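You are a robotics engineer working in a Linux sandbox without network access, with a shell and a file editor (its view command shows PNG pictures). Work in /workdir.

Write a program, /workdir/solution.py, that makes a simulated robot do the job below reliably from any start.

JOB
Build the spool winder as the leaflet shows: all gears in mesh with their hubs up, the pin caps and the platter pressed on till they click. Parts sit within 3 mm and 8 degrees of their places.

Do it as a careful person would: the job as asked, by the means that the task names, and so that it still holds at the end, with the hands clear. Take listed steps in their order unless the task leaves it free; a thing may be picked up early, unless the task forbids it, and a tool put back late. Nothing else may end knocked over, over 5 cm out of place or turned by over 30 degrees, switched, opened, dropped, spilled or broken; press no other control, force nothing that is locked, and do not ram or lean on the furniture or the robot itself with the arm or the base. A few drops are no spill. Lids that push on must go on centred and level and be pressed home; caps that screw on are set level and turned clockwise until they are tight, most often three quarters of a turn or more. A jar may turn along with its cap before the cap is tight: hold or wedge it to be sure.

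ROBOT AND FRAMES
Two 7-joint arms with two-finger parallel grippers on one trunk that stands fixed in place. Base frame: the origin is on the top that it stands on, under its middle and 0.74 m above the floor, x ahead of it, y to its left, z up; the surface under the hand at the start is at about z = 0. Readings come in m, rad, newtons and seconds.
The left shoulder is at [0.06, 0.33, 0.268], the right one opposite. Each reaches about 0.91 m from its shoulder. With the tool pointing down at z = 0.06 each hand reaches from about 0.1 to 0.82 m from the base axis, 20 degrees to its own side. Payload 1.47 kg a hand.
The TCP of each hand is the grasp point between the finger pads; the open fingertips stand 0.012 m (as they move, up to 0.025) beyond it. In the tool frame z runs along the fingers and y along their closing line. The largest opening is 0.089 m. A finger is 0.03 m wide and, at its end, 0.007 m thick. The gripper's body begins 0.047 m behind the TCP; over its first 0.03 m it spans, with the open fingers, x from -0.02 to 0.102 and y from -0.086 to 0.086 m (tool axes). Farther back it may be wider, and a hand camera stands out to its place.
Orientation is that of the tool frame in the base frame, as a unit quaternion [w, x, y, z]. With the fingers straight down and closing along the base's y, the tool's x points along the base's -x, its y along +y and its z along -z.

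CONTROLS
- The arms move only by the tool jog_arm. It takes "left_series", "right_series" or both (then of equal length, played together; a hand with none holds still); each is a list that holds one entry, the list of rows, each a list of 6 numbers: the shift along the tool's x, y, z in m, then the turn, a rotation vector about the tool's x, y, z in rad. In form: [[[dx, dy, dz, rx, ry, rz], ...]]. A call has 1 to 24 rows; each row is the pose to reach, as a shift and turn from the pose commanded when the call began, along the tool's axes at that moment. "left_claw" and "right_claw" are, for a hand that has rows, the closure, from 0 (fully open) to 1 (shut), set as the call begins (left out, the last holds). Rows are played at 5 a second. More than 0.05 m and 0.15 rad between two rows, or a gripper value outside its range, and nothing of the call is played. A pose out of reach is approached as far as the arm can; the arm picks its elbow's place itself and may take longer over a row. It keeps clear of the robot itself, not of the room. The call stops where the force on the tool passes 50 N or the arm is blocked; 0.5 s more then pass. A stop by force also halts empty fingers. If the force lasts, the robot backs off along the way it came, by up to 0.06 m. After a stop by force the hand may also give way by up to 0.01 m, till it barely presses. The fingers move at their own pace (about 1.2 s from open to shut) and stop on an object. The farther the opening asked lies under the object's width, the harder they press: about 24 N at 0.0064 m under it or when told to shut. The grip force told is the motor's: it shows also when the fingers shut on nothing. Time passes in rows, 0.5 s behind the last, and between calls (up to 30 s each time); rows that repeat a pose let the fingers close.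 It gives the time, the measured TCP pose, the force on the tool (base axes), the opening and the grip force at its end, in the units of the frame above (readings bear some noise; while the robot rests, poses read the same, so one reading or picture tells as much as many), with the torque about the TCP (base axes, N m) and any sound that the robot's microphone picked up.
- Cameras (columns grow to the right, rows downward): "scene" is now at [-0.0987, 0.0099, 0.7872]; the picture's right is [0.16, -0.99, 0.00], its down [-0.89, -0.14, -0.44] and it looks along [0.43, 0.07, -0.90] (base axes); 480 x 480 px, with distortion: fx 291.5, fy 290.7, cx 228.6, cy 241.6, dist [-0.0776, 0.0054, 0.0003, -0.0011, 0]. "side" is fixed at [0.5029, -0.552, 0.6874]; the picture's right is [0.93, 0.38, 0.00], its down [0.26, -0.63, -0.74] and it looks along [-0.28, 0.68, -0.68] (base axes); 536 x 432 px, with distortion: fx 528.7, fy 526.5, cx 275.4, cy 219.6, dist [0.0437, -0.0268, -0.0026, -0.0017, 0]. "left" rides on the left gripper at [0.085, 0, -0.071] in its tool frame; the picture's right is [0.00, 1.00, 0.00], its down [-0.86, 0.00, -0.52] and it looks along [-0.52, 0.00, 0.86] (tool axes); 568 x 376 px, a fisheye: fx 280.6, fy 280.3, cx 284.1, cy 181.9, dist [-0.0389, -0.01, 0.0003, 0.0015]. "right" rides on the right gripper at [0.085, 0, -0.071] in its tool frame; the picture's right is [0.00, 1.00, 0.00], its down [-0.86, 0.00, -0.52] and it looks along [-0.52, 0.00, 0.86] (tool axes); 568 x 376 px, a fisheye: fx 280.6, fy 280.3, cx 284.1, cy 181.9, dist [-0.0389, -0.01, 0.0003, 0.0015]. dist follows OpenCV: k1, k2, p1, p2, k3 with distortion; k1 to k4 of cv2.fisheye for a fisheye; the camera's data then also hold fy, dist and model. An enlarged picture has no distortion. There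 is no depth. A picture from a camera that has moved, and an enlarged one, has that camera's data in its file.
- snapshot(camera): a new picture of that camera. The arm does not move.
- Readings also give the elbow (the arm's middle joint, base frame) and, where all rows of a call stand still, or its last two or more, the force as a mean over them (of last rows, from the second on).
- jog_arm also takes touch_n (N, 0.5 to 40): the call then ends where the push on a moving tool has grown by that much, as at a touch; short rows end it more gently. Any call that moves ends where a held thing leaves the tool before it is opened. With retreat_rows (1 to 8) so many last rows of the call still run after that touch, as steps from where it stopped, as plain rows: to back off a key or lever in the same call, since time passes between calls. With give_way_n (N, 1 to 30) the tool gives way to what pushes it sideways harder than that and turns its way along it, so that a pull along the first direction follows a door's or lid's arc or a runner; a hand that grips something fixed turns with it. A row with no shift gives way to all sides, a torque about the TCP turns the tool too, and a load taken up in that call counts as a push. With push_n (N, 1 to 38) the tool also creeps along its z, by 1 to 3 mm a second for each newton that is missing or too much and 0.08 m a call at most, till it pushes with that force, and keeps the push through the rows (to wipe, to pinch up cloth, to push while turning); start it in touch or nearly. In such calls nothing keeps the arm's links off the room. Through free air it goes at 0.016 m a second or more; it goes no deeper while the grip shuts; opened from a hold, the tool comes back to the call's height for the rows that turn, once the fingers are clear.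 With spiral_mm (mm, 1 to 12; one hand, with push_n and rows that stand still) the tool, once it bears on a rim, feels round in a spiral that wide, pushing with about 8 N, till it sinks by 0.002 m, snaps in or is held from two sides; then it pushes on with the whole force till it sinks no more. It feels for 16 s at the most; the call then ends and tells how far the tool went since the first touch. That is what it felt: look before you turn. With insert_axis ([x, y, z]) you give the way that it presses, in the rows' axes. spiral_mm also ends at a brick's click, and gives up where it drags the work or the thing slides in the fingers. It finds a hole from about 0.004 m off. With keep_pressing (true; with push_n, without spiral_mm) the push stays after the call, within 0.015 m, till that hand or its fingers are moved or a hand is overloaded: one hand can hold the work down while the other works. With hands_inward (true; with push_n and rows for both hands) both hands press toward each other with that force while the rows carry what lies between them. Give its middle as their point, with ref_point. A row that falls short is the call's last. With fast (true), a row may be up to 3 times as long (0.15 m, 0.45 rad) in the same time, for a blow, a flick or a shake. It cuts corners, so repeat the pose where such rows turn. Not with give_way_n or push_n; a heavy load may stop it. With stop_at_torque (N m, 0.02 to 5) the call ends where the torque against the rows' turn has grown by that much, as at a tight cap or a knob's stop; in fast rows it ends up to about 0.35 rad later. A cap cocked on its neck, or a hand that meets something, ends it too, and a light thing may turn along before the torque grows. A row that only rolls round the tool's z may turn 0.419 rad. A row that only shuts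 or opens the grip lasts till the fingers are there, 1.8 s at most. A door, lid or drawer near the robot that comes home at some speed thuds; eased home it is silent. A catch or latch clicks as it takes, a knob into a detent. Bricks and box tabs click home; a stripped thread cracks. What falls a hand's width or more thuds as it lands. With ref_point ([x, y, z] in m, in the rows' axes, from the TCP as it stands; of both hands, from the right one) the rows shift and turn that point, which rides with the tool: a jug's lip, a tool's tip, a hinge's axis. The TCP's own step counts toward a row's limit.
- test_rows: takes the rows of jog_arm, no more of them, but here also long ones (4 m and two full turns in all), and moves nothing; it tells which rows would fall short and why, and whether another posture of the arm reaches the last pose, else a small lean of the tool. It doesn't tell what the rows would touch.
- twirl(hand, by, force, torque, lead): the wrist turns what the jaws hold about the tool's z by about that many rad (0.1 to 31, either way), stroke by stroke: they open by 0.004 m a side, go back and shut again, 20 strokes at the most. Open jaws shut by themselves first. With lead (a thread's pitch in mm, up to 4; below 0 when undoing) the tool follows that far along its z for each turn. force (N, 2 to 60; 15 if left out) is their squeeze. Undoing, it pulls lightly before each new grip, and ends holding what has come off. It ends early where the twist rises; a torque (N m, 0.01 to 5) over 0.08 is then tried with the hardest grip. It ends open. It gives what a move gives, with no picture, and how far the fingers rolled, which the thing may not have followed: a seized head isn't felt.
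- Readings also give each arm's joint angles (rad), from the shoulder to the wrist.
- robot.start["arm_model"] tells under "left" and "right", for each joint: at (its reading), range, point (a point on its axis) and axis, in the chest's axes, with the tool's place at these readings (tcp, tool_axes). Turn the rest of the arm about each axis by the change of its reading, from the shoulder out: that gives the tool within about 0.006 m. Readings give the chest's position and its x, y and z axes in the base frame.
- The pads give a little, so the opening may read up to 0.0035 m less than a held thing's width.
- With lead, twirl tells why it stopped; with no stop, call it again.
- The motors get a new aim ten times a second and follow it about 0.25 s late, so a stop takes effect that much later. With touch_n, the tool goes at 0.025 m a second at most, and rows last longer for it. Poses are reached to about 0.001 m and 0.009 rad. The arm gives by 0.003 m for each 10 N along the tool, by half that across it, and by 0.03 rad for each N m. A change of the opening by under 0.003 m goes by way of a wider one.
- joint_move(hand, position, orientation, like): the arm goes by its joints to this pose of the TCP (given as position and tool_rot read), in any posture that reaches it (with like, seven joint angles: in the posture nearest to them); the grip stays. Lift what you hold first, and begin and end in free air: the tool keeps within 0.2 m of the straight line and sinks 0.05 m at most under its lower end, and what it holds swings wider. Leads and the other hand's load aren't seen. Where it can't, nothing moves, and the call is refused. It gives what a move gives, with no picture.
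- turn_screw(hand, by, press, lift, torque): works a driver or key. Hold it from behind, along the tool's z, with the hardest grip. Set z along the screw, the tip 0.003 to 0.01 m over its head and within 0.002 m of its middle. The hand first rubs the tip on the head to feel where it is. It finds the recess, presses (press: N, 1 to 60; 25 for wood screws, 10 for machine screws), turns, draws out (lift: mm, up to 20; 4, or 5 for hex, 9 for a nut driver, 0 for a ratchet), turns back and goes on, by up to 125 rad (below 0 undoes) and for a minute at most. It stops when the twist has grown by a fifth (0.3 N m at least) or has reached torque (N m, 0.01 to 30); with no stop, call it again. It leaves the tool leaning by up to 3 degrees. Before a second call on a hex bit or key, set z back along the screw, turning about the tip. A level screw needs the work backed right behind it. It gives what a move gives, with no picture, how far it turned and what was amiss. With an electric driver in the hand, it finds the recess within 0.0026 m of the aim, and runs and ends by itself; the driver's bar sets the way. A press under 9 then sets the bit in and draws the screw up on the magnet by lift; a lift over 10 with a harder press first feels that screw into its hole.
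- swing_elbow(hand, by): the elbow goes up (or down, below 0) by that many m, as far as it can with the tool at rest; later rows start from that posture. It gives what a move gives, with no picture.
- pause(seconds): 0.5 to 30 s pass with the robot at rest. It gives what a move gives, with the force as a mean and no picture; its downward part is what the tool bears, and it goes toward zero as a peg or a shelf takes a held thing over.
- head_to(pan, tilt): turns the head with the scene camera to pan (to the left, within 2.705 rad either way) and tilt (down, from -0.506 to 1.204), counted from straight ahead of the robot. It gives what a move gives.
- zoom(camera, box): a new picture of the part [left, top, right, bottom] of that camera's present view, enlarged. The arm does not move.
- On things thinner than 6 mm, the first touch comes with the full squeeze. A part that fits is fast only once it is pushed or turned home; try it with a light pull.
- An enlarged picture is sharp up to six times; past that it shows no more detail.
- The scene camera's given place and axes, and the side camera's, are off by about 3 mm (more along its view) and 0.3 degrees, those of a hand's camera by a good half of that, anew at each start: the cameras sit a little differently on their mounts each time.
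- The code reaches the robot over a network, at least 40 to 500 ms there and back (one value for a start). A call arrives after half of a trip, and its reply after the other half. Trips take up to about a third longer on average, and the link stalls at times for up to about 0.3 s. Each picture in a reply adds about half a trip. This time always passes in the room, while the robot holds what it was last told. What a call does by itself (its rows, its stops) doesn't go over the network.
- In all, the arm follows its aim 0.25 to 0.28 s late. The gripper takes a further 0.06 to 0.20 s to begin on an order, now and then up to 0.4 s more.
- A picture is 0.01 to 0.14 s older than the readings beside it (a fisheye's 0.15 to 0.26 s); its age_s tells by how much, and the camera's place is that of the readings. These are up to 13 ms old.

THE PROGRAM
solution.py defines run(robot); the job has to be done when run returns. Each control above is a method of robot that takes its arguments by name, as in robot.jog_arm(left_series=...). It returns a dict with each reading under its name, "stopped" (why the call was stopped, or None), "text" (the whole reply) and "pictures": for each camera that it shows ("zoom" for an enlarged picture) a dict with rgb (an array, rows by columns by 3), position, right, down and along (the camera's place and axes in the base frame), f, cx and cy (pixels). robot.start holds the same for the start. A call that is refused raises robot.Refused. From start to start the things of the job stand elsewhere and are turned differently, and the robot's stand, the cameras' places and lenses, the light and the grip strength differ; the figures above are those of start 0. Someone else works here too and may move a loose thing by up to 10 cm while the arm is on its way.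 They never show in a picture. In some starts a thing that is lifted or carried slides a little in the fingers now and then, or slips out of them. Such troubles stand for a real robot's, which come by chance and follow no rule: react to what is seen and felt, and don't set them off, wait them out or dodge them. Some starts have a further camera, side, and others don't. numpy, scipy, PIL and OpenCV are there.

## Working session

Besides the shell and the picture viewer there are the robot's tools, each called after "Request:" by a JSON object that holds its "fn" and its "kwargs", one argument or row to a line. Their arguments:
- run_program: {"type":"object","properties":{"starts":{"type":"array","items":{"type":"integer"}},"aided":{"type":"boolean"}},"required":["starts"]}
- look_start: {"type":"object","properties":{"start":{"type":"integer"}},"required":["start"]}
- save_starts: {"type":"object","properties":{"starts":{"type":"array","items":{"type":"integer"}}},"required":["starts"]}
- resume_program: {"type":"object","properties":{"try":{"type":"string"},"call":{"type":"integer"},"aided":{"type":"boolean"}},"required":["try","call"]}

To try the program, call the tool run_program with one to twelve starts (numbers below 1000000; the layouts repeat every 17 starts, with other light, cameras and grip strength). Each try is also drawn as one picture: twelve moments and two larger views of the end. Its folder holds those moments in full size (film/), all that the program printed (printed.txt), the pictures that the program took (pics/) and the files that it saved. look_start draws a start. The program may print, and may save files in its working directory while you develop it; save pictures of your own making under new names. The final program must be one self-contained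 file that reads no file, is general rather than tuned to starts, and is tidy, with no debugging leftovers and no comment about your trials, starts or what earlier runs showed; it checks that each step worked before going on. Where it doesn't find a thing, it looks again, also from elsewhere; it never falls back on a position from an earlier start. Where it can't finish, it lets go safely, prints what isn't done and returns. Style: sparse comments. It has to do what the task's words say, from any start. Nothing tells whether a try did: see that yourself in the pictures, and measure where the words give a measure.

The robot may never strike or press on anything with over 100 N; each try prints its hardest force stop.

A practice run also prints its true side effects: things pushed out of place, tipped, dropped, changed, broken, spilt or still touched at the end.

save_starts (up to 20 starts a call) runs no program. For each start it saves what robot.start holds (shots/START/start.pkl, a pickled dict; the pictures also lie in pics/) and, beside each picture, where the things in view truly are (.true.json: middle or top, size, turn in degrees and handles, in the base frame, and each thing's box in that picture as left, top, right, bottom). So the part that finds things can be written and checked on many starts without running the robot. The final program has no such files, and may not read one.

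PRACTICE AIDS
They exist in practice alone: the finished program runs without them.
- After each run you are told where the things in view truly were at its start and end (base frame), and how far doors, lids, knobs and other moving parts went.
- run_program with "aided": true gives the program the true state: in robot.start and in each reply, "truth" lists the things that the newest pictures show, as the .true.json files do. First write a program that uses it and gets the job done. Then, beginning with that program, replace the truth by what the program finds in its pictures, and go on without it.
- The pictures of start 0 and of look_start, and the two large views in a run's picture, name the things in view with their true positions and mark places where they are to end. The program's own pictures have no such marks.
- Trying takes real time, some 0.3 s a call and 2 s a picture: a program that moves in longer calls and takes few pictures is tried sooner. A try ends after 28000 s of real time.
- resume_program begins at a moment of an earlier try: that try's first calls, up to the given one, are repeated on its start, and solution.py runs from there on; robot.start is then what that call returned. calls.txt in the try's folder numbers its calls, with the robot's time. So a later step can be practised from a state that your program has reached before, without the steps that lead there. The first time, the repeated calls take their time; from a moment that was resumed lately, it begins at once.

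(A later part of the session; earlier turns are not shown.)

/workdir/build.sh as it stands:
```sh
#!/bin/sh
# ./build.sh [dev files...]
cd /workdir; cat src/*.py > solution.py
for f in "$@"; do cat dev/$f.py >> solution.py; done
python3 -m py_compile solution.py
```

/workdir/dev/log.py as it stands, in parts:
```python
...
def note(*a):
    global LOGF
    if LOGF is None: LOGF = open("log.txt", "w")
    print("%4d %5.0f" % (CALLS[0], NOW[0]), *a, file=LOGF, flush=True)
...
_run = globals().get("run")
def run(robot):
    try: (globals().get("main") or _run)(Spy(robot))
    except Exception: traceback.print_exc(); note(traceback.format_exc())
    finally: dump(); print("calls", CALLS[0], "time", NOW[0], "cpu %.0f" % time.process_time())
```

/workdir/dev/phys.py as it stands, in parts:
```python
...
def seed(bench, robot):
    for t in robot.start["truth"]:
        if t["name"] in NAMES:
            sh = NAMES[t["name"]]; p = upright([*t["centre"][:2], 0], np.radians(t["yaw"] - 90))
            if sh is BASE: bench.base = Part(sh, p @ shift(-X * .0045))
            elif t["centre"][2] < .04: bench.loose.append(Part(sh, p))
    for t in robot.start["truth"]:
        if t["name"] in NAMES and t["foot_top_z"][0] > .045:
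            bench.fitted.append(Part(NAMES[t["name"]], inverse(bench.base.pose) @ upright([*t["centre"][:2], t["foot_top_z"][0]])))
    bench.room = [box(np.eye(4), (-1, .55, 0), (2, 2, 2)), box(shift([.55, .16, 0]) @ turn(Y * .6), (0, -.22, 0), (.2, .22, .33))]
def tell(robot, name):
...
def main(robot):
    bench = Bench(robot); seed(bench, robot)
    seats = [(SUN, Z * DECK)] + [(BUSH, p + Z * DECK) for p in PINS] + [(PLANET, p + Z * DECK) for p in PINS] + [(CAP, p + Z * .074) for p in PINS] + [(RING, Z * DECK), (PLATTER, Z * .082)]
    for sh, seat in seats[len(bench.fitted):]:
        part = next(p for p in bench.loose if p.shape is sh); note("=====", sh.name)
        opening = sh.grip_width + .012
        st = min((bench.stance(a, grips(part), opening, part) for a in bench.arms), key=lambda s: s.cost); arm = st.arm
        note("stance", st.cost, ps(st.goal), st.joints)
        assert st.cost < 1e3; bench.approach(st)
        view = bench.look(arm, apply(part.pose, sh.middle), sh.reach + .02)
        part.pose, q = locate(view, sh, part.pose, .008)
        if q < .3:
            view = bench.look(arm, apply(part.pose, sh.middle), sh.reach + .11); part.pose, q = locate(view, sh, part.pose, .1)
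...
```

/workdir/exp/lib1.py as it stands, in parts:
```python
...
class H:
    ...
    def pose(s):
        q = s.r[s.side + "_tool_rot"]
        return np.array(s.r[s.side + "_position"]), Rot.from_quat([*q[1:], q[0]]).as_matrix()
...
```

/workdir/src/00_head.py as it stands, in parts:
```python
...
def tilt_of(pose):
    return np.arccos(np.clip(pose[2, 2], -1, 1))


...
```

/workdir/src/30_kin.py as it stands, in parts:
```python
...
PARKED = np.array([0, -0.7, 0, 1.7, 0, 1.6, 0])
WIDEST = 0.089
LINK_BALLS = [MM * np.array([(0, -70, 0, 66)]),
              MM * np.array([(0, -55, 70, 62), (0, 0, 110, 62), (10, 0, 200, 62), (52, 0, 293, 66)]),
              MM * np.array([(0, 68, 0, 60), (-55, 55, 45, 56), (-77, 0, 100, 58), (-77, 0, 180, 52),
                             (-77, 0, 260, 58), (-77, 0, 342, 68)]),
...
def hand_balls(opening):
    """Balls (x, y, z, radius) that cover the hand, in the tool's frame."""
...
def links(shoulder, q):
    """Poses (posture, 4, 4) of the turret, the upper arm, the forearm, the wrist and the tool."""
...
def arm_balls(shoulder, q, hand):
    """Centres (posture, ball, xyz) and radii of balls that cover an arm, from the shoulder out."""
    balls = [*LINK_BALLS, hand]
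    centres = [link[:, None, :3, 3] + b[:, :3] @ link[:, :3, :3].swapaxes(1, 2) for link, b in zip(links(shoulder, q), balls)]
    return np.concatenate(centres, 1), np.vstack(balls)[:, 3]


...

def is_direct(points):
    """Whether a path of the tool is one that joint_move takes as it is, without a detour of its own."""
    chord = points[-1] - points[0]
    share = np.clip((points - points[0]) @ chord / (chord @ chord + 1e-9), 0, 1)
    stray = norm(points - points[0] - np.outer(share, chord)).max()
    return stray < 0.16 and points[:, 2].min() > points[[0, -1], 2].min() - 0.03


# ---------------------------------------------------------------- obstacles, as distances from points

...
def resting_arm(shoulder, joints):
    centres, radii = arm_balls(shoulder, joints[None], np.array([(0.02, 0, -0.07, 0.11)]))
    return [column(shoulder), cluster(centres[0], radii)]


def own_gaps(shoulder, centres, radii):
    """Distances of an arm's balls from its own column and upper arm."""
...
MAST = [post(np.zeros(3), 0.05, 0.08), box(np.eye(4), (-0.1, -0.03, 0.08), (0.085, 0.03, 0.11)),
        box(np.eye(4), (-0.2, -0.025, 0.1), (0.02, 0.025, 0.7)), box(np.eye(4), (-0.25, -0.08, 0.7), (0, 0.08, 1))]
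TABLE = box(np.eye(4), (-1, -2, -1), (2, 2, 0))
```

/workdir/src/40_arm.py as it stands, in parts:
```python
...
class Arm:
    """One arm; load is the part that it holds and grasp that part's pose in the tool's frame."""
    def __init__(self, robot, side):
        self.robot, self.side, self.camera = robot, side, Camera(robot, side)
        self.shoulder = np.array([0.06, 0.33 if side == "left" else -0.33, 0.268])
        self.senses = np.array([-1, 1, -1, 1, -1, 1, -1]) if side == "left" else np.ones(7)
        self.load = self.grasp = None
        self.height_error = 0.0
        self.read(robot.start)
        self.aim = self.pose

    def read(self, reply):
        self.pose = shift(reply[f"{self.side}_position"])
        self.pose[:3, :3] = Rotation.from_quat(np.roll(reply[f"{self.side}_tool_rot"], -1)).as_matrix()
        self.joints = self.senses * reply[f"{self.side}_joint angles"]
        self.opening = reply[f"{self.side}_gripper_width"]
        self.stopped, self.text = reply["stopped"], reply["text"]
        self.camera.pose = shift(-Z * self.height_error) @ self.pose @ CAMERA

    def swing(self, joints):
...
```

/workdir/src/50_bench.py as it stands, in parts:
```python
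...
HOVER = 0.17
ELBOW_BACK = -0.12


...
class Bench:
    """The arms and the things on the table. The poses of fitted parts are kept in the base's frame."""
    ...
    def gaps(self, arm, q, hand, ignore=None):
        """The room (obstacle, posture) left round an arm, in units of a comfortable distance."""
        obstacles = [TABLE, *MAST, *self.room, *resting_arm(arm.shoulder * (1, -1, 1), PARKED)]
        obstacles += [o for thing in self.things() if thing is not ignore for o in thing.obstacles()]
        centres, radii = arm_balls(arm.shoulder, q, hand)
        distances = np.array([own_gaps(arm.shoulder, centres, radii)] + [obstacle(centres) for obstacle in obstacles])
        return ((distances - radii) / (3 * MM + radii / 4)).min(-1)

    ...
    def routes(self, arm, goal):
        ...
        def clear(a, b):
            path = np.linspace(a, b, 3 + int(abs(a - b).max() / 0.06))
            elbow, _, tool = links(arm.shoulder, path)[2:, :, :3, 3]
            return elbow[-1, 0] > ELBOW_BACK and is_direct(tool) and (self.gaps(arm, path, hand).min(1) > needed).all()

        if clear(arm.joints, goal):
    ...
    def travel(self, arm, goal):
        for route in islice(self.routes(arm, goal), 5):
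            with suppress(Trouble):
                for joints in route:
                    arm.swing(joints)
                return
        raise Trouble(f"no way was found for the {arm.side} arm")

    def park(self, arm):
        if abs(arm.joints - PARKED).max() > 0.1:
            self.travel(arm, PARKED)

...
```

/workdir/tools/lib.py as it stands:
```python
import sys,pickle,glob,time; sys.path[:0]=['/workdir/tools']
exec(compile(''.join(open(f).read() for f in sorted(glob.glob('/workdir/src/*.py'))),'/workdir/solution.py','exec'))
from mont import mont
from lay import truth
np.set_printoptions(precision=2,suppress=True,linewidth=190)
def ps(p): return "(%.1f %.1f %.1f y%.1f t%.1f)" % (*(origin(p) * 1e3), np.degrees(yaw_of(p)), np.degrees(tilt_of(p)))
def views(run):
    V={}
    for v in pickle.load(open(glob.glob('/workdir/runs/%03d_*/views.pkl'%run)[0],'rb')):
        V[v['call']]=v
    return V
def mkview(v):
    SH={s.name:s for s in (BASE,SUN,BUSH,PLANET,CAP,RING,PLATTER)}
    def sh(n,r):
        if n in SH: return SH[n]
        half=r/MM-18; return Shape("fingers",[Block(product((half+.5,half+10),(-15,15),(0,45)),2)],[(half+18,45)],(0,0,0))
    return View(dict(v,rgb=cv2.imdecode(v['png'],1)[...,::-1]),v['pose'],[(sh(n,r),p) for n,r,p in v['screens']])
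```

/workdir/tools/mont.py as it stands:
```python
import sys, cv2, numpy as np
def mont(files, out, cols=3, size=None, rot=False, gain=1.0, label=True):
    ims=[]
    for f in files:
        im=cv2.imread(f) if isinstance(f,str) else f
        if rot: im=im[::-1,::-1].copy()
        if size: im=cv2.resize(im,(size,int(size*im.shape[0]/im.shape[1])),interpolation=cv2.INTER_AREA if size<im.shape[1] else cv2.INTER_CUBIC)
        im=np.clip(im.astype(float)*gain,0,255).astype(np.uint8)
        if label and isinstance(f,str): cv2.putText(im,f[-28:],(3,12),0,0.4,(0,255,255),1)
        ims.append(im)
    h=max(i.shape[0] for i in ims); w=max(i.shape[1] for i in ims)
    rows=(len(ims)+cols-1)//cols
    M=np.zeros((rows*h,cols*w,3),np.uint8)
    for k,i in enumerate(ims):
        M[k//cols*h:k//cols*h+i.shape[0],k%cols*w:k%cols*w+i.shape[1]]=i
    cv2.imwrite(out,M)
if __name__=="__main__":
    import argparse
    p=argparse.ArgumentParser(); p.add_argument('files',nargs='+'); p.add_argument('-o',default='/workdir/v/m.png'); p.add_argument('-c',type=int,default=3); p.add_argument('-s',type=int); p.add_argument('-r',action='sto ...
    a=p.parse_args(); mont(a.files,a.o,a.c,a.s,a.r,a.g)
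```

```bash
cd /workdir && grep -n "=====" runs/013_start9/log.txt | tail -2; tail -42 runs/013_start9/log.txt | head -28 | cut -c1-260
```

```text
148:  65   115 ===== planet gear
184:  81   147 ===== planet gear
  78   142    TRUE winder base [0.351, 0.144, 0.041] -100.0 0 [0.0, 0.081]
  78   142    TRUE planet gear [0.338, 0.12, 0.064] 108.0 0 [0.054, 0.073]
  79   145    jog_a l 1 [0. 0. 0.] {'left_claw': 0.71} -> [336.5 119.7  88.3] F [0.7, -0.3, 0.4] w 0.0257 0.1 q [ 0.6 -0.2  0.   2.7  0.   0.6  1.2]  {"left joints allow a turn about the tool's z of": [4.363, -1.92]}
  80   147    jog_a l 7 [ -0.     0.   -84.35]  -> [336.1 120.  172.6] F [0.1, 0.7, 0.5] w 0.0257 0.1 q [ 0.6 -0.3  0.   2.6  0.   0.9  1.2]  {"left joints allow a turn about the tool's z of": [5.061, -2.618]}
  81   147    fit base (354.9 144.0 0.3 y170.5 t0.0) q0.73
  81   147    fit base (354.8 144.0 0.0 y170.4 t0.0) q0.73
  81   147   height 1.6589145613939964
  81   147    TRUE winder base [0.351, 0.144, 0.041] -100.0 0 [0.0, 0.081]
  81   147    TRUE planet gear [0.338, 0.12, 0.064] 108.0 0 [0.054, 0.073]
  81   147    fit planet gear (335.8 120.8 52.6 y18.8 t0.0) q0.36
  81   147   seated (15.0 26.0 52.6 y-151.6 t0.0)
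  81   147 ===== planet gear
  81   147 stance 8.944640194590843 (143.0 201.0 34.4 y180.0 t180.0) [-1.96 -0.69  0.58  2.72 -2.73 -1.06 -1.7 ]
  82   150    joint l 1 []  -> [373.9 -51.4 244.1] F [0.9, 0.5, -0.2] w 0.0257 0.0 q [ 1.  -0.2 -0.2  2.5  0.9  0.4  1.5]  
  83   153    joint l 1 []  -> [143.4 200.8 170.5] F [-0.3, 0.0, 0.7] w 0.0257 0.0 q [ 1.9 -0.7 -0.5  2.7  2.8 -1.   1.6]  
  84   153    fit planet gear (142.7 200.6 -0.0 y-45.6 t0.0) q0.49
  85   157    jog_a l 7 [  0.32  -0.35 121.58] {'left_claw': 0.63} -> [144.6 200.1  48.5] F [-0.5, -0.5, 0.4] w 0.0323 0.1 q [ 2.  -0.3 -0.8  2.8  2.7 -0.5  1.5]  {"left joints allow a turn about the tool's z of": [0.349, -1.92]}
  86   157    fit planet gear (142.8 200.4 -0.3 y-45.4 t0.0) q0.46
  87   159    jog_a l 4 [ 0.  0. 14.] {'touch_n': 5} -> [143.8 199.1  35.1] F [-0.5, -0.2, -0.3] w 0.0323 0.0 q [ 2.  -0.2 -0.9  2.8  2.8 -0.4  1.5]  {"left joints allow a turn about the tool's z of": [0.524, -1.92]}
  88   161    jog_a l 1 [0. 0. 0.] {'left_claw': 1.0} -> [143.7 199.2  35.3] F [0.1, 1.0, -0.5] w 0.0205 28.1 q [ 2.  -0.2 -0.9  2.8  2.8 -0.4  1.5]  {"left joints allow a turn about the tool's z of": [0.524, -1.92]}
  89   163    jog_a l 5 [   0.      0.   -135.58]  -> [141.  200.8 171.6] F [-0.2, -0.6, -0.8] w 0.0205 27.9 q [ 1.9 -0.7 -0.5  2.7  2.8 -1.   1.6]  {"left joints allow a turn about the tool's z of": [0.349, -1.92]}
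  89   163 stance 7.58550769608624 (383.3 140.4 89.3 y2.7 t179.7) [-0.55 -0.24  0.02  2.47  0.    0.91 -0.58]
  90   165    joint l 1 []  -> [370.4  78.5 251.1] F [-1.6, 0.6, 0.4] w 0.0205 27.6 q [ 1.4 -0.5 -0.4  2.6  2.  -0.4  1.2]  
  91   165 joint_move REFUSED it found no way there; nothing moved [ 0.55 -0.24 -0.02  2.47 -0.    0.91  0.58]
  92   165 joint_move REFUSED it found no way there; nothing moved [ 0.87 -0.46 -0.14  2.4   1.08  0.3   0.83]
  93   165 joint_move REFUSED it found no way there; nothing moved [ 0.96 -0.48 -0.19  2.38  1.2   0.23  0.83]
  94   165 joint_move REFUSED it found no way there; nothing moved [ 0.91 -0.4  -0.27  2.44  0.85  0.39  0.77]
  95   165 joint_move REFUSED it found no way there; nothing moved [ 0.84 -0.31 -0.27  2.4   0.56  0.67  0.57]
```

```bash
cd /workdir && sed -n 88,97p runs/013_start9/calls.txt | cut -c1-420; cat > /tmp/a.py <<'E'
import sys; sys.path[:0]=['/workdir/tools']
from lib import *
sh=np.array([.06,.33,.268]); S=np.array([-1,1,-1,1,-1,1,-1])
a=S*[1.4,-.5,-.4,2.6,2.,-.4,1.2]
for b in ([.55,-.24,-.02,2.47,0,.91,.58],[.96,-.48,-.19,2.38,1.2,.23,.83],[1.9,-.7,-.5,2.7,2.8,-1,1.6]):
  P=np.linspace(a,S*b,6); L=links(sh,P); c,r=arm_balls(sh,P,hand_balls(.02))
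  for k in range(6): print(L[2,k,:3,3],L[3,k,:3,3],L[4,k,:3,3],'z',L[4,k,:3,2],'own %.3f'%(own_gaps(sh,c,r)-r)[k].min(), 'mast %.3f'%min((m(c)-r)[k].min() for m in MAST))
  print()
E
python3 /tmp/a.py
```

```text
88 160.9 s jog_arm
89 162.9 s jog_arm
90 164.9 s joint_move
[0.06 0.43 0.55] [0.21 0.13 0.43] [0.38 0.08 0.24] z [ 0.55 -0.48 -0.68] own 0.115 mast 0.151
[0.05 0.41 0.55] [0.23 0.14 0.43] [0.42 0.03 0.29] z [ 0.54 -0.63 -0.56] own 0.126 mast 0.170
[0.04 0.39 0.56] [0.25 0.14 0.43] [0.42 0.   0.3 ] z [ 0.41 -0.7  -0.58] own 0.133 mast 0.192
[0.04 0.37 0.56] [0.27 0.15 0.43] [ 0.41 -0.    0.27] z [ 0.25 -0.64 -0.73] own 0.139 mast 0.195
[0.04 0.36 0.56] [0.3  0.16 0.42] [0.39 0.05 0.21] z [ 0.1  -0.39 -0.91] own 0.146 mast 0.186
[0.04 0.34 0.57] [0.32 0.18 0.42] [0.38 0.14 0.17] z [-0. -0. -1.] own 0.152 mast 0.179

[0.06 0.43 0.55] [0.21 0.13 0.43] [0.38 0.08 0.24] z [ 0.55 -0.48 -0.68] own 0.115 mast 0.151
[0.05 0.43 0.55] [0.22 0.14 0.45] [0.41 0.05 0.29] z [ 0.58 -0.58 -0.57] own 0.131 mast 0.163
[0.04 0.42 0.55] [0.23 0.14 0.46] [0.43 0.03 0.33] z [ 0.58 -0.66 -0.48] own 0.142 mast 0.174
[0.03 0.42 0.55] [0.24 0.15 0.48] [0.44 0.01 0.37] z [ 0.55 -0.73 -0.41] own 0.152 mast 0.186
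[0.02 0.41 0.55] [0.25 0.15 0.5 ] [0.44 0.   0.41] z [ 0.5  -0.78 -0.38] own 0.163 mast 0.196
[0.02 0.41 0.55] [0.26 0.16 0.51] [ 0.44 -0.01  0.43] z [ 0.45 -0.81 -0.38] own 0.171 mast 0.199

[0.06 0.43 0.55] [0.21 0.13 0.43] [0.38 0.08 0.24] z [ 0.55 -0.48 -0.68] own 0.115 mast 0.151
[0.07 0.44 0.54] [0.19 0.13 0.43] [0.34 0.09 0.22] z [ 0.49 -0.43 -0.76] own 0.098 mast 0.134
[0.09 0.45 0.54] [0.18 0.13 0.43] [0.29 0.11 0.2 ] z [ 0.4  -0.37 -0.84] own 0.084 mast 0.118
[0.1  0.46 0.53] [0.16 0.13 0.43] [0.24 0.12 0.19] z [ 0.28 -0.3  -0.91] own 0.075 mast 0.104
[0.12 0.46 0.53] [0.14 0.13 0.43] [0.18 0.15 0.18] z [ 0.14 -0.21 -0.97] own 0.056 mast 0.091
[0.13 0.47 0.52] [0.13 0.13 0.43] [0.13 0.18 0.18] z [-0.02 -0.1  -0.99] own 0.033 mast 0.081
```

View /workdir/runs/013_start9/film.png

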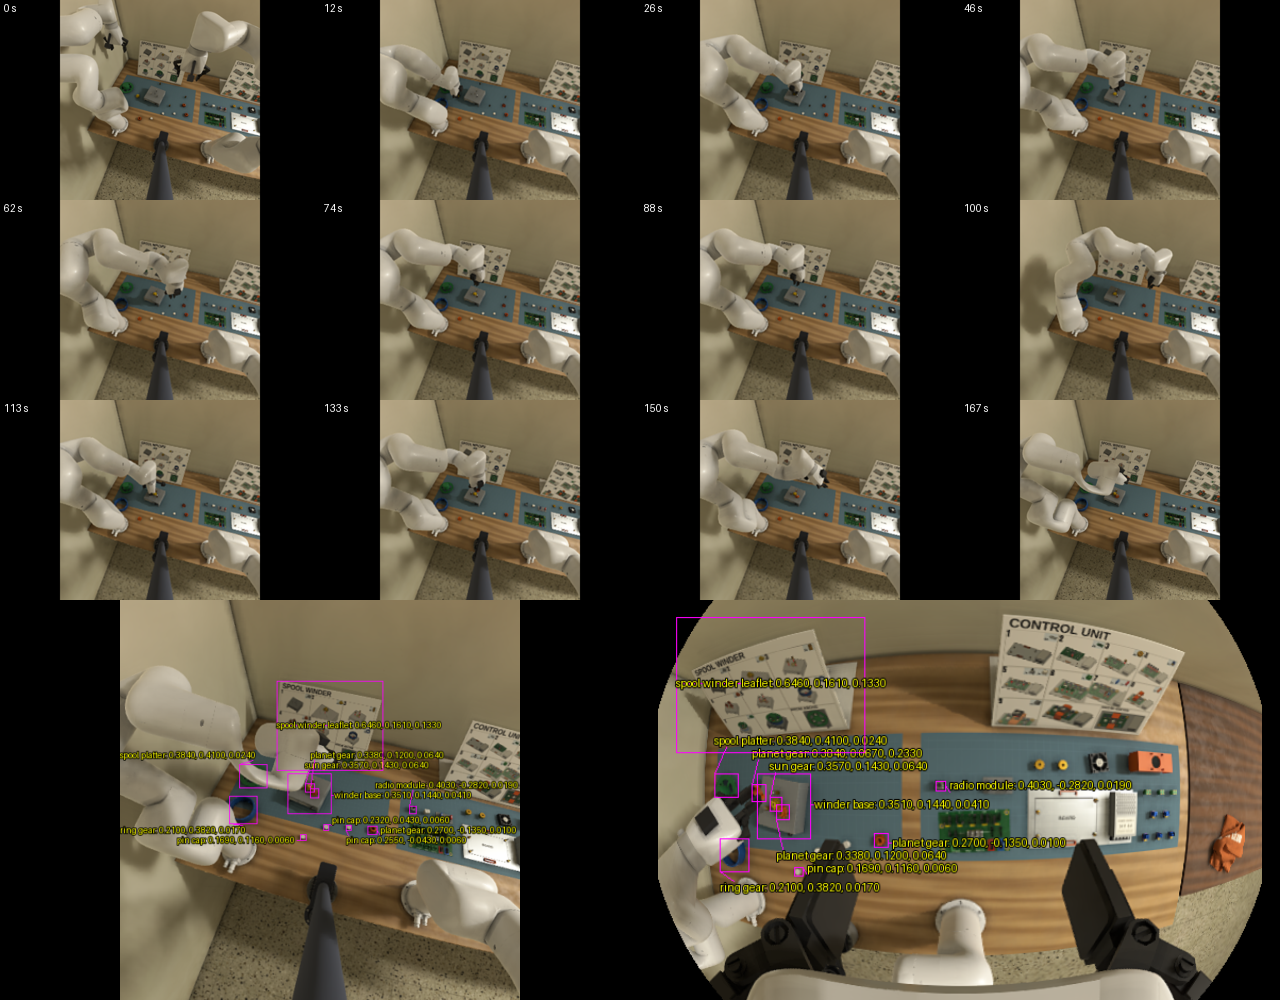

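```bash
cd /workdir && cat > dev/t.py <<'E'

def main(robot):
    bench = Bench.__new__(Bench)
    robot.start["pictures"] = {"left": robot.snapshot(camera="left")["pictures"]["left"]}
    L = Arm(robot, "left"); q0 = L.joints.copy()
    def go(q, tag):
        e = ""
        try: L.swing(np.array(q, float))
        except Trouble as x: e = str(x)[10:50]
        note("##", tag, np.array(q), L.joints, "tilt %.0f" % (180 - np.degrees(tilt_of(L.pose))), e)
        return not e
    for j in range(7):
        for d in (.15, -.15):
            if go(q0 + d * np.eye(7)[j], f"j{j+1} {d}"): go(q0, "  back")
    T = np.array([-.55, -.24, .02, 2.47, 0, .91, -.58])
    for f in (.2, .4, .6, .8, 1):
        if go(q0 + f * (T - q0), f"frac {f}"): go(q0, "  back")
E
./build.sh log t
```

```text
(no output)
```

Request:
{"fn": "resume_program", "kwargs": {
  "try": "013_start9",
  "call": 90,
  "aided": true
}}

```text
start 9: the program ran to its end; ended at 204 s after 34 calls; force stops 0; side effects: sw planet is still touched; picture: runs/014_start9/film.png
truly, at the start (base frame, m): winder base middle [0.351, 0.144, 0.041], turned -100.0 degrees; sun gear middle [0.329, 0.286, 0.01], turned 77.0 degrees; bronze bush middle [0.504, 0.136, 0.01], turned 106.0 degrees; planet gear middle [0.347, -0.103, 0.01], turned -34.0 degrees; bronze bush middle [0.311, 0.006, 0.01], turned 67.0 degrees; planet gear middle [0.143, 0.201, 0.01], turned 45.0 degrees; bronze bush middle [0.428, -0.105, 0.01], turned 71.0 degrees; planet gear middle [0.27, -0.135, 0.01], turned 18.0 degrees; ring gear middle [0.21, 0.382, 0.017], turned -68.0 degrees; pin cap middle [0.232, 0.043, 0.006], turned 99.0 degrees; pin cap middle [0.255, -0.043, 0.006], turned -173.0 degrees; pin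 cap middle [0.169, 0.116, 0.006], turned 84.0 degrees; spool platter middle [0.384, 0.41, 0.024], turned 149.0 degrees; spool winder leaflet middle [0.646, 0.161, 0.133], turned -91.0 degrees; radio module middle [0.403, -0.282, 0.019], turned -96.0 degrees
truly, at the end (base frame, m): winder base middle [0.351, 0.144, 0.041], turned -100.0 degrees; sun gear middle [0.357, 0.143, 0.064], turned -23.0 degrees; bronze bush middle [0.337, 0.12, 0.064], turned -143.0 degrees; planet gear middle [0.338, 0.12, 0.064], turned 108.0 degrees; bronze bush middle [0.386, 0.138, 0.064], turned 20.0 degrees; planet gear middle [0.384, 0.067, 0.234], turned 16.0 degrees; bronze bush middle [0.346, 0.172, 0.064], turned 37.0 degrees; planet gear middle [0.27, -0.135, 0.01], turned 18.0 degrees; ring gear middle [0.21, 0.382, 0.017], turned -68.0 degrees; pin cap middle [0.232, 0.043, 0.006], turned 99.0 degrees; pin cap middle [0.255, -0.043, 0.006], turned -173.0 degrees; pin cap middle [0.169, 0.116, 0.006], turned 84.0 degrees; spool platter middle [0.384, 0.41, 0.024], turned 149.0 degrees; spool winder leaflet middle [0.646, 0.161, 0.133], turned -91.0 degrees; radio module middle [0.403, -0.282, 0.019], turned -96.0 degrees
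calls 34 time 202.3 cpu 0
```

```bash
cd /workdir; grep "##" runs/014_start9/log.txt | cut -c12-200
```

```text
## j1 0.15 [-1.27 -0.52  0.37  2.6  -2.   -0.45 -1.24] [-1.31 -0.53  0.41  2.6  -1.98 -0.47 -1.26] tilt 47 
##   back [-1.42 -0.52  0.37  2.6  -2.   -0.45 -1.24] [-1.4  -0.51  0.36  2.6  -2.02 -0.44 -1.22] tilt 47 
## j1 -0.15 [-1.57 -0.52  0.37  2.6  -2.   -0.45 -1.24] [-1.53 -0.51  0.35  2.59 -2.04 -0.43 -1.21] tilt 47 
##   back [-1.42 -0.52  0.37  2.6  -2.   -0.45 -1.24] [-1.41 -0.52  0.37  2.6  -2.   -0.45 -1.24] tilt 47 
## j2 0.15 [-1.42 -0.37  0.37  2.6  -2.   -0.45 -1.24] [-1.42 -0.37  0.37  2.6  -2.   -0.45 -1.24] tilt 41 
##   back [-1.42 -0.52  0.37  2.6  -2.   -0.45 -1.24] [-1.41 -0.51  0.37  2.59 -2.04 -0.45 -1.2 ] tilt 47 
## j2 -0.15 [-1.42 -0.67  0.37  2.6  -2.   -0.45 -1.24] [-1.44 -0.59  0.37  2.57 -2.   -0.45 -1.26] tilt 52 and did not get to its place: stopped (l
## j3 0.15 [-1.42 -0.52  0.52  2.6  -2.   -0.45 -1.24] [-1.39 -0.52  0.5   2.6  -2.01 -0.43 -1.23] tilt 44 
##   back [-1.42 -0.52  0.37  2.6  -2.   -0.45 -1.24] [-1.42 -0.52  0.37  2.6  -2.   -0.45 -1.24] tilt 47 
## j3 -0.15 [-1.42 -0.52  0.22  2.6  -2.   -0.45 -1.24] [-1.42 -0.52  0.22  2.6  -2.   -0.45 -1.23] tilt 50 
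##   back [-1.42 -0.52  0.37  2.6  -2.   -0.45 -1.24] [-1.42 -0.52  0.38  2.6  -2.   -0.45 -1.24] tilt 47 
## j4 0.15 [-1.42 -0.52  0.37  2.75 -2.   -0.45 -1.24] [-1.41 -0.52  0.37  2.74 -2.03 -0.45 -1.21] tilt 39 
##   back [-1.42 -0.52  0.37  2.6  -2.   -0.45 -1.24] [-1.41 -0.51  0.37  2.59 -2.03 -0.44 -1.21] tilt 47 
## j4 -0.15 [-1.42 -0.52  0.37  2.45 -2.   -0.45 -1.24] [-1.41 -0.51  0.36  2.44 -2.04 -0.45 -1.21] tilt 55 
##   back [-1.42 -0.52  0.37  2.6  -2.   -0.45 -1.24] [-1.42 -0.52  0.37  2.6  -1.99 -0.45 -1.25] tilt 47 
## j5 0.15 [-1.42 -0.52  0.37  2.6  -1.85 -0.45 -1.24] [-1.46 -0.53  0.4   2.6  -1.83 -0.47 -1.26] tilt 51 
##   back [-1.42 -0.52  0.37  2.6  -2.   -0.45 -1.24] [-1.42 -0.52  0.37  2.6  -2.   -0.45 -1.24] tilt 47 
## j5 -0.15 [-1.42 -0.52  0.37  2.6  -2.15 -0.45 -1.24] [-1.43 -0.52  0.38  2.6  -2.15 -0.46 -1.24] tilt 43 
##   back [-1.42 -0.52  0.37  2.6  -2.   -0.45 -1.24] [-1.42 -0.52  0.38  2.6  -2.   -0.45 -1.24] tilt 47 
## j6 0.15 [-1.42 -0.52  0.37  2.6  -2.   -0.3  -1.24] [-1.45 -0.52  0.4   2.6  -2.   -0.31 -1.24] tilt 50 
##   back [-1.42 -0.52  0.37  2.6  -2.   -0.45 -1.24] [-1.42 -0.52  0.38  2.6  -2.01 -0.45 -1.22] tilt 47 
## j6 -0.15 [-1.42 -0.52  0.37  2.6  -2.   -0.6  -1.24] [-1.39 -0.51  0.36  2.59 -2.04 -0.58 -1.2 ] tilt 45 
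##   back [-1.42 -0.52  0.37  2.6  -2.   -0.45 -1.24] [-1.4  -0.51  0.37  2.59 -2.03 -0.44 -1.21] tilt 47 
## j7 0.15 [-1.42 -0.52  0.37  2.6  -2.   -0.45 -1.09] [-1.44 -0.52  0.39  2.6  -2.   -0.46 -1.09] tilt 47 
##   back [-1.42 -0.52  0.37  2.6  -2.   -0.45 -1.24] [-1.42 -0.52  0.38  2.59 -2.02 -0.45 -1.22] tilt 47 
## j7 -0.15 [-1.42 -0.52  0.37  2.6  -2.   -0.45 -1.39] [-1.42 -0.52  0.37  2.6  -2.   -0.45 -1.4 ] tilt 47 
##   back [-1.42 -0.52  0.37  2.6  -2.   -0.45 -1.24] [-1.43 -0.52  0.38  2.6  -2.   -0.46 -1.23] tilt 47 
## frac 0.2 [-1.25 -0.46  0.3   2.57 -1.6  -0.18 -1.1 ] [-1.26 -0.46  0.31  2.57 -1.63 -0.18 -1.08] tilt 57 
##   back [-1.42 -0.52  0.37  2.6  -2.   -0.45 -1.24] [-1.42 -0.52  0.36  2.6  -2.   -0.45 -1.25] tilt 47 
## frac 0.4 [-1.07 -0.41  0.23  2.55 -1.2   0.09 -0.97] [-1.42 -0.52  0.36  2.6  -2.   -0.45 -1.25] tilt 47 rm could not move: it found no way there
## frac 0.6 [-0.9  -0.35  0.16  2.52 -0.8   0.37 -0.84] [-1.42 -0.52  0.36  2.6  -2.   -0.45 -1.25] tilt 47 rm could not move: it found no way there
## frac 0.8 [-0.72 -0.3   0.09  2.5  -0.4   0.64 -0.71] [-1.42 -0.52  0.36  2.6  -2.   -0.45 -1.25] tilt 47 rm could not move: it found no way there
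## frac 1 [-0.55 -0.24  0.02  2.47  0.    0.91 -0.58] [-1.42 -0.52  0.36  2.6  -2.   -0.45 -1.25] tilt 47 rm could not move: it found no way there
```

```bash
cd /workdir && grep "stopped" runs/014_start9/log.txt | cut -c1-400; cat >> /tmp/a.py <<'E'
q=np.array([[-1.44,-0.59,0.37,2.57,-2.,-0.45,-1.26]]); c,r=arm_balls(sh,q,hand_balls(.02)); print((c[0,:13,1]+r[:13]))
E
python3 /tmp/a.py | tail -1
```

```text
   8   175    joint l 1 []  -> [371.   66.1 287.6] F [-0.7, -0.2, 0.3] w 0.0203 27.7 q [ 1.4 -0.6 -0.4  2.6  2.  -0.4  1.3] stopped (left hand): the arm was blocked (forearm on something outside); the commanded pose is now the measured one {'the left forearm leant on something, up to 39 N': '', 'hardest press of base, trunk or arm so far': '31 N', 'stops so far': 1, 'stopped (left hand)': 'the arm
   8   175 ## j2 -0.15 [-1.42 -0.67  0.37  2.6  -2.   -0.45 -1.24] [-1.44 -0.59  0.37  2.57 -2.   -0.45 -1.26] tilt 52 and did not get to its place: stopped (l
[0.39 0.41 0.45 0.5  0.52 0.54 0.48 0.4  0.33 0.27 0.21 0.26 0.22]
```

```bash
cd /workdir && python3 - <<'E'
s=open('dev/t.py').read()
s=s[:s.index('    for j in range(7)')]+'''    T = np.array([-.55, -.24, .02, 2.47, 0, .91, -.58])
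    def creep(q):
        for _ in range(14):
            d = q - L.joints
            if abs(d).max() < .08: return True
            if not go(L.joints + d * min(1, .3 / abs(d).max()), "  creep"): return False
    for j, d in ((6, .6), (6, 1.2), (6, 2), (5, .35), (5, .55), (5, .9), (4, .5), (4, .8), (4, 1.3), (0, .35)):
        if go(q0 + d * np.eye(7)[j], f"j{j+1} {d}"): go(q0, "  back") or creep(q0)
    creep(T)
    for f in (.6, .4, .2, 0):
        if go(q0 + f * (T - q0), f"rev {f}"): go(T, "  back") or creep(T)
'''
open('dev/t.py','w').write(s)
E
./build.sh log t
```

```text
(no output)
```

Request:
{"fn": "resume_program", "kwargs": {
  "try": "013_start9",
  "call": 90
}}

```text
start 9: the program ran to its end; ended at 228 s after 34 calls; force stops 0; side effects: sw planet is still touched; picture: runs/015_start9/film.png
truly, at the start (base frame, m): winder base middle [0.351, 0.144, 0.041], turned -100.0 degrees; sun gear middle [0.329, 0.286, 0.01], turned 77.0 degrees; bronze bush middle [0.504, 0.136, 0.01], turned 106.0 degrees; planet gear middle [0.347, -0.103, 0.01], turned -34.0 degrees; bronze bush middle [0.311, 0.006, 0.01], turned 67.0 degrees; planet gear middle [0.143, 0.201, 0.01], turned 45.0 degrees; bronze bush middle [0.428, -0.105, 0.01], turned 71.0 degrees; planet gear middle [0.27, -0.135, 0.01], turned 18.0 degrees; ring gear middle [0.21, 0.382, 0.017], turned -68.0 degrees; pin cap middle [0.232, 0.043, 0.006], turned 99.0 degrees; pin cap middle [0.255, -0.043, 0.006], turned -173.0 degrees; pin cap middle [0.169, 0.116, 0.006], turned 84.0 degrees; spool platter middle [0.384, 0.41, 0.024], turned 149.0 degrees; spool winder leaflet middle [0.646, 0.161, 0.133], turned -91.0 degrees; radio module middle [0.403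, -0.282, 0.019], turned -96.0 degrees
truly, at the end (base frame, m): winder base middle [0.351, 0.144, 0.041], turned -100.0 degrees; sun gear middle [0.357, 0.143, 0.064], turned -23.0 degrees; bronze bush middle [0.337, 0.12, 0.064], turned -143.0 degrees; planet gear middle [0.338, 0.12, 0.064], turned 108.0 degrees; bronze bush middle [0.386, 0.138, 0.064], turned 20.0 degrees; planet gear middle [0.386, 0.139, 0.145], turned -132.0 degrees; bronze bush middle [0.346, 0.172, 0.064], turned 37.0 degrees; planet gear middle [0.27, -0.135, 0.01], turned 18.0 degrees; ring gear middle [0.21, 0.382, 0.017], turned -68.0 degrees; pin cap middle [0.232, 0.043, 0.006], turned 99.0 degrees; pin cap middle [0.255, -0.043, 0.006], turned -173.0 degrees; pin cap middle [0.169, 0.116, 0.006], turned 84.0 degrees; spool platter middle [0.384, 0.41, 0.024], turned 149.0 degrees; spool winder leaflet middle [0.646, 0.161, 0.133], turned -91.0 degrees; radio module middle [0.403, -0.282, 0.019], turned -96.0 degrees
calls 34 time 226.6 cpu 0
```

```bash
cd /workdir; grep "##" runs/015_start9/log.txt | cut -c12-200
```

```text
## j7 0.6 [-1.42 -0.52  0.37  2.6  -2.   -0.45 -0.64] [-1.41 -0.51  0.37  2.59 -2.02 -0.45 -0.62] tilt 47 
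##   back [-1.42 -0.52  0.37  2.6  -2.   -0.45 -1.24] [-1.42 -0.52  0.38  2.59 -2.03 -0.45 -1.21] tilt 47 
## j7 1.2 [-1.42 -0.52  0.37  2.6  -2.   -0.45 -0.04] [-1.4  -0.52  0.35  2.6  -2.01 -0.44 -0.04] tilt 47 
##   back [-1.42 -0.52  0.37  2.6  -2.   -0.45 -1.24] [-1.43 -0.52  0.37  2.61 -1.98 -0.46 -1.26] tilt 47 
## j7 2 [-1.42 -0.52  0.37  2.6  -2.   -0.45  0.76] [-1.42 -0.52  0.37  2.6  -2.01 -0.45  0.77] tilt 47 
##   back [-1.42 -0.52  0.37  2.6  -2.   -0.45 -1.24] [-1.42 -0.52  0.37  2.6  -2.   -0.45 -1.24] tilt 47 
## j6 0.35 [-1.42 -0.52  0.37  2.6  -2.   -0.1  -1.24] [-1.42 -0.52  0.38  2.6  -1.99 -0.1  -1.25] tilt 56 
##   back [-1.42 -0.52  0.37  2.6  -2.   -0.45 -1.24] [-1.43 -0.52  0.38  2.6  -2.01 -0.46 -1.23] tilt 47 
## j6 0.55 [-1.42 -0.52  0.37  2.6  -2.    0.1  -1.24] [-1.38 -0.51  0.34  2.6  -1.98  0.11 -1.27] tilt 63 
##   back [-1.42 -0.52  0.37  2.6  -2.   -0.45 -1.24] [-1.42 -0.52  0.38  2.6  -2.   -0.45 -1.23] tilt 47 
## j6 0.9 [-1.42 -0.52  0.37  2.6  -2.    0.45 -1.24] [-1.37 -0.51  0.33  2.6  -2.    0.47 -1.25] tilt 77 
##   back [-1.42 -0.52  0.37  2.6  -2.   -0.45 -1.24] [-1.42 -0.52  0.38  2.6  -2.01 -0.45 -1.23] tilt 47 
## j5 0.5 [-1.42 -0.52  0.37  2.6  -1.5  -0.45 -1.24] [-1.39 -0.51  0.35  2.6  -1.51 -0.44 -1.24] tilt 59 
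##   back [-1.42 -0.52  0.37  2.6  -2.   -0.45 -1.24] [-1.42 -0.52  0.38  2.6  -2.01 -0.45 -1.23] tilt 47 
## j5 0.8 [-1.42 -0.52  0.37  2.6  -1.2  -0.45 -1.24] [-1.41 -0.52  0.37  2.6  -1.2  -0.44 -1.24] tilt 66 
##   back [-1.42 -0.52  0.37  2.6  -2.   -0.45 -1.24] [-1.43 -0.52  0.38  2.6  -2.01 -0.46 -1.24] tilt 47 
## j5 1.3 [-1.42 -0.52  0.37  2.6  -0.7  -0.45 -1.24] [-1.44 -0.52  0.39  2.6  -0.72 -0.46 -1.22] tilt 77 
##   back [-1.42 -0.52  0.37  2.6  -2.   -0.45 -1.24] [-1.44 -0.52  0.39  2.6  -2.   -0.46 -1.24] tilt 47 
## j1 0.35 [-1.07 -0.52  0.37  2.6  -2.   -0.45 -1.24] [-1.04 -0.51  0.35  2.6  -2.01 -0.44 -1.24] tilt 47 
##   back [-1.42 -0.52  0.37  2.6  -2.   -0.45 -1.24] [-1.42 -0.52  0.37  2.6  -2.   -0.45 -1.24] tilt 47 
##   creep [-1.29 -0.47  0.32  2.58 -1.7  -0.25 -1.14] [-1.29 -0.48  0.32  2.58 -1.68 -0.25 -1.17] tilt 55 
##   creep [-1.16 -0.43  0.27  2.56 -1.38 -0.04 -1.06] [-1.12 -0.43  0.23  2.56 -1.38 -0.03 -1.07] tilt 57 
##   creep [-1.   -0.39  0.19  2.54 -1.08  0.17 -0.97] [-1.01 -0.39  0.2   2.54 -1.06  0.17 -0.99] tilt 53 
##   creep [-0.88 -0.35  0.15  2.52 -0.76  0.38 -0.87] [-0.91 -0.35  0.18  2.53 -0.73  0.37 -0.89] tilt 42 
##   creep [-0.76 -0.31  0.11  2.5  -0.43  0.59 -0.76] [-0.81 -0.3   0.16  2.5  -0.41  0.59 -0.78] tilt 27 
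##   creep [-0.62 -0.26  0.06  2.48 -0.11  0.83 -0.63] [-0.64 -0.26  0.08  2.48 -0.1   0.83 -0.64] tilt 8 
##   creep [-0.55 -0.24  0.02  2.47  0.    0.91 -0.58] [-0.53 -0.24  0.    2.46 -0.01  0.92 -0.57] tilt 0 
## rev 0.6 [-0.9  -0.35  0.16  2.52 -0.8   0.37 -0.84] [-0.88 -0.35  0.15  2.52 -0.8   0.37 -0.84] tilt 44 
##   back [-0.55 -0.24  0.02  2.47  0.    0.91 -0.58] [-0.56 -0.24  0.03  2.47  0.    0.91 -0.58] tilt 0 
## rev 0.4 [-1.07 -0.41  0.23  2.55 -1.2   0.09 -0.97] [-1.05 -0.4   0.22  2.54 -1.22  0.1  -0.96] tilt 56 
##   back [-0.55 -0.24  0.02  2.47  0.    0.91 -0.58] [-0.56 -0.24  0.03  2.47  0.01  0.91 -0.59] tilt 0 
## rev 0.2 [-1.25 -0.46  0.3   2.57 -1.6  -0.18 -1.1 ] [-0.56 -0.24  0.03  2.47  0.01  0.91 -0.59] tilt 0 rm could not move: it found no way there
## rev 0 [-1.42 -0.52  0.37  2.6  -2.   -0.45 -1.24] [-0.56 -0.24  0.03  2.47  0.01  0.91 -0.59] tilt 0 rm could not move: it found no way there
```

```bash
cd /workdir
python3 - <<'E'
s=open('src/50_bench.py').read()
s=s.replace('''                for joints in route:
                    arm.swing(joints)
''','''                for corner in route:
                    for joints in legs(arm.joints, corner)[1:]:
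                        arm.swing(joints)
''')
s=s.replace('''            path = np.linspace(a, b, 3 + int(abs(a - b).max() / 0.06))
            elbow, _, tool = links(arm.shoulder, path)[2:, :, :3, 3]
            return elbow[-1, 0] > ELBOW_BACK and is_direct(tool) and (self.gaps(arm, path, hand).min(1) > needed).all()
''','''            path = np.linspace(a, b, 3 + int(abs(a - b).max() / 0.06))
            return is_direct(arm.shoulder, legs(a, b)) and (self.gaps(arm, path, hand).min(1) > needed).all()
''').replace('ELBOW_BACK = -0.12\n','')
open('src/50_bench.py','w').write(s)
s=open('src/30_kin.py').read()
a=s.index('def is_direct'); b=s.index('# ---------------------------------------------------------------- obstacles')
s=s[:a]+'''def legs(start, end):
    """Stops on a joint path; the forearm rolls in short moves, since the wrist may pass its dead point."""
    return np.linspace(start, end, 2 + int(abs(end - start)[4] / 0.4))


def is_direct(shoulder, stops):
    """Whether joint_move goes straight from stop to stop, without a detour or a posture of its own."""
    for start, end in zip(stops, stops[1:]):
        elbow, _, tool = links(shoulder, np.linspace(start, end, 12))[2:, :, :3, 3]
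        stray = cdist(tool, np.linspace(tool[0], tool[-1], 20)).min(1).max()
        if stray > 0.16 or tool[:, 2].min() < tool[[0, -1], 2].min() - 0.03 or elbow[-1, 0] < -0.12:
            return False
    return True


'''+s[b:]
s=s.replace('(0, 68, 0, 60), (-55, 55, 45, 56)','(0, 72, 0, 68), (-55, 58, 45, 60)')
open('src/30_kin.py','w').write(s)
s=open('dev/log.py').read()
s=s.replace('''def run(robot):
''','''def run(robot):
    if robot.start.get("time_s", 1) > 0:
        st = dict(robot.pause(seconds=.5)); st["pictures"] = {}; T = {}
        for c in ("scene", "left", "right"):
            r = robot.snapshot(camera=c); st["pictures"].update(r["pictures"]); T.update({(t["name"], *np.round(t["centre"], 2)): t for t in r.get("truth", [])})
        st["truth"] = list(T.values()); robot.start.clear(); robot.start.update(st); CALLS[0] = 4
''')
open('dev/log.py','w').write(s)
s=open('dev/phys.py').read()
s=s.replace("(-1, .55, 0)","(-1, .54, 0)").replace("part = next(p for p in bench.loose if p.shape is sh)","part = min((p for p in bench.loose if p.shape is sh), key=lambda p: p.pose[1, 3])")
open('dev/phys.py','w').write(s)
s=open('src/50_bench.py').read()
s=s.replace("*resting_arm(arm.shoulder * (1, -1, 1), PARKED)]","*resting_arm(other.shoulder, other.rest)]").replace('''        obstacles = [TABLE''','''        other = self.arms[arm is self.arms[0]]
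        obstacles = [TABLE''').replace('''abs(arm.joints - PARKED).max() > 0.1:
            self.travel(arm, PARKED)''','''abs(arm.joints - arm.rest).max() > 0.3:
            self.travel(arm, arm.rest)''')
open('src/50_bench.py','w').write(s)
s=open('src/40_arm.py').read()
s=s.replace('''        self.load = self.grasp''','''        self.rest = ASIDE if side == "left" else PARKED
        self.load = self.grasp''')
open('src/40_arm.py','w').write(s)
s=open('src/30_kin.py').read()
s=s.replace("WIDEST =","ASIDE = np.array([-0.9, -0.2, 0, 1.2, 0, 1.0, 0])\nWIDEST =")
open('src/30_kin.py','w').write(s)
E
./build.sh log phys
```

```text
(no output)
```

Request:
{"fn": "resume_program", "kwargs": {
  "try": "013_start9",
  "call": 80,
  "aided": true
}}

```text
start 9: the program ran to its end; ended at 428 s after 157 calls; force stops 0; side effects: none; picture: runs/016_start9/film.png
truly, at the start (base frame, m): winder base middle [0.351, 0.144, 0.041], turned -100.0 degrees; sun gear middle [0.329, 0.286, 0.01], turned 77.0 degrees; bronze bush middle [0.504, 0.136, 0.01], turned 106.0 degrees; planet gear middle [0.347, -0.103, 0.01], turned -34.0 degrees; bronze bush middle [0.311, 0.006, 0.01], turned 67.0 degrees; planet gear middle [0.143, 0.201, 0.01], turned 45.0 degrees; bronze bush middle [0.428, -0.105, 0.01], turned 71.0 degrees; planet gear middle [0.27, -0.135, 0.01], turned 18.0 degrees; ring gear middle [0.21, 0.382, 0.017], turned -68.0 degrees; pin cap middle [0.232, 0.043, 0.006], turned 99.0 degrees; pin cap middle [0.255, -0.043, 0.006], turned -173.0 degrees; pin cap middle [0.169, 0.116, 0.006], turned 84.0 degrees; spool platter middle [0.384, 0.41, 0.024], turned 149.0 degrees; spool winder leaflet middle [0.646, 0.161, 0.133], turned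 -91.0 degrees; radio module middle [0.403, -0.282, 0.019], turned -96.0 degrees
truly, at the end (base frame, m): winder base middle [0.352, 0.144, 0.041], turned -99.0 degrees; sun gear middle [0.356, 0.143, 0.064], turned -20.0 degrees; bronze bush middle [0.338, 0.12, 0.064], turned -144.0 degrees; planet gear middle [0.339, 0.119, 0.064], turned 114.0 degrees; bronze bush middle [0.386, 0.138, 0.064], turned 20.0 degrees; planet gear middle [0.346, 0.17, 0.064], turned -14.0 degrees; bronze bush middle [0.346, 0.171, 0.064], turned 35.0 degrees; planet gear middle [0.386, 0.138, 0.064], turned -13.0 degrees; ring gear middle [0.358, 0.141, 0.071], turned -135.0 degrees; pin cap middle [0.386, 0.139, 0.081], turned -167.0 degrees; pin cap middle [0.338, 0.12, 0.081], turned 111.0 degrees; pin cap middle [0.346, 0.171, 0.081], turned -1.0 degrees; spool platter middle [0.358, 0.142, 0.107], turned 110.0 degrees; spool winder leaflet middle [0.646, 0.161, 0.133], turned -91.0 degrees
calls 157 time 426.1 cpu 20
```

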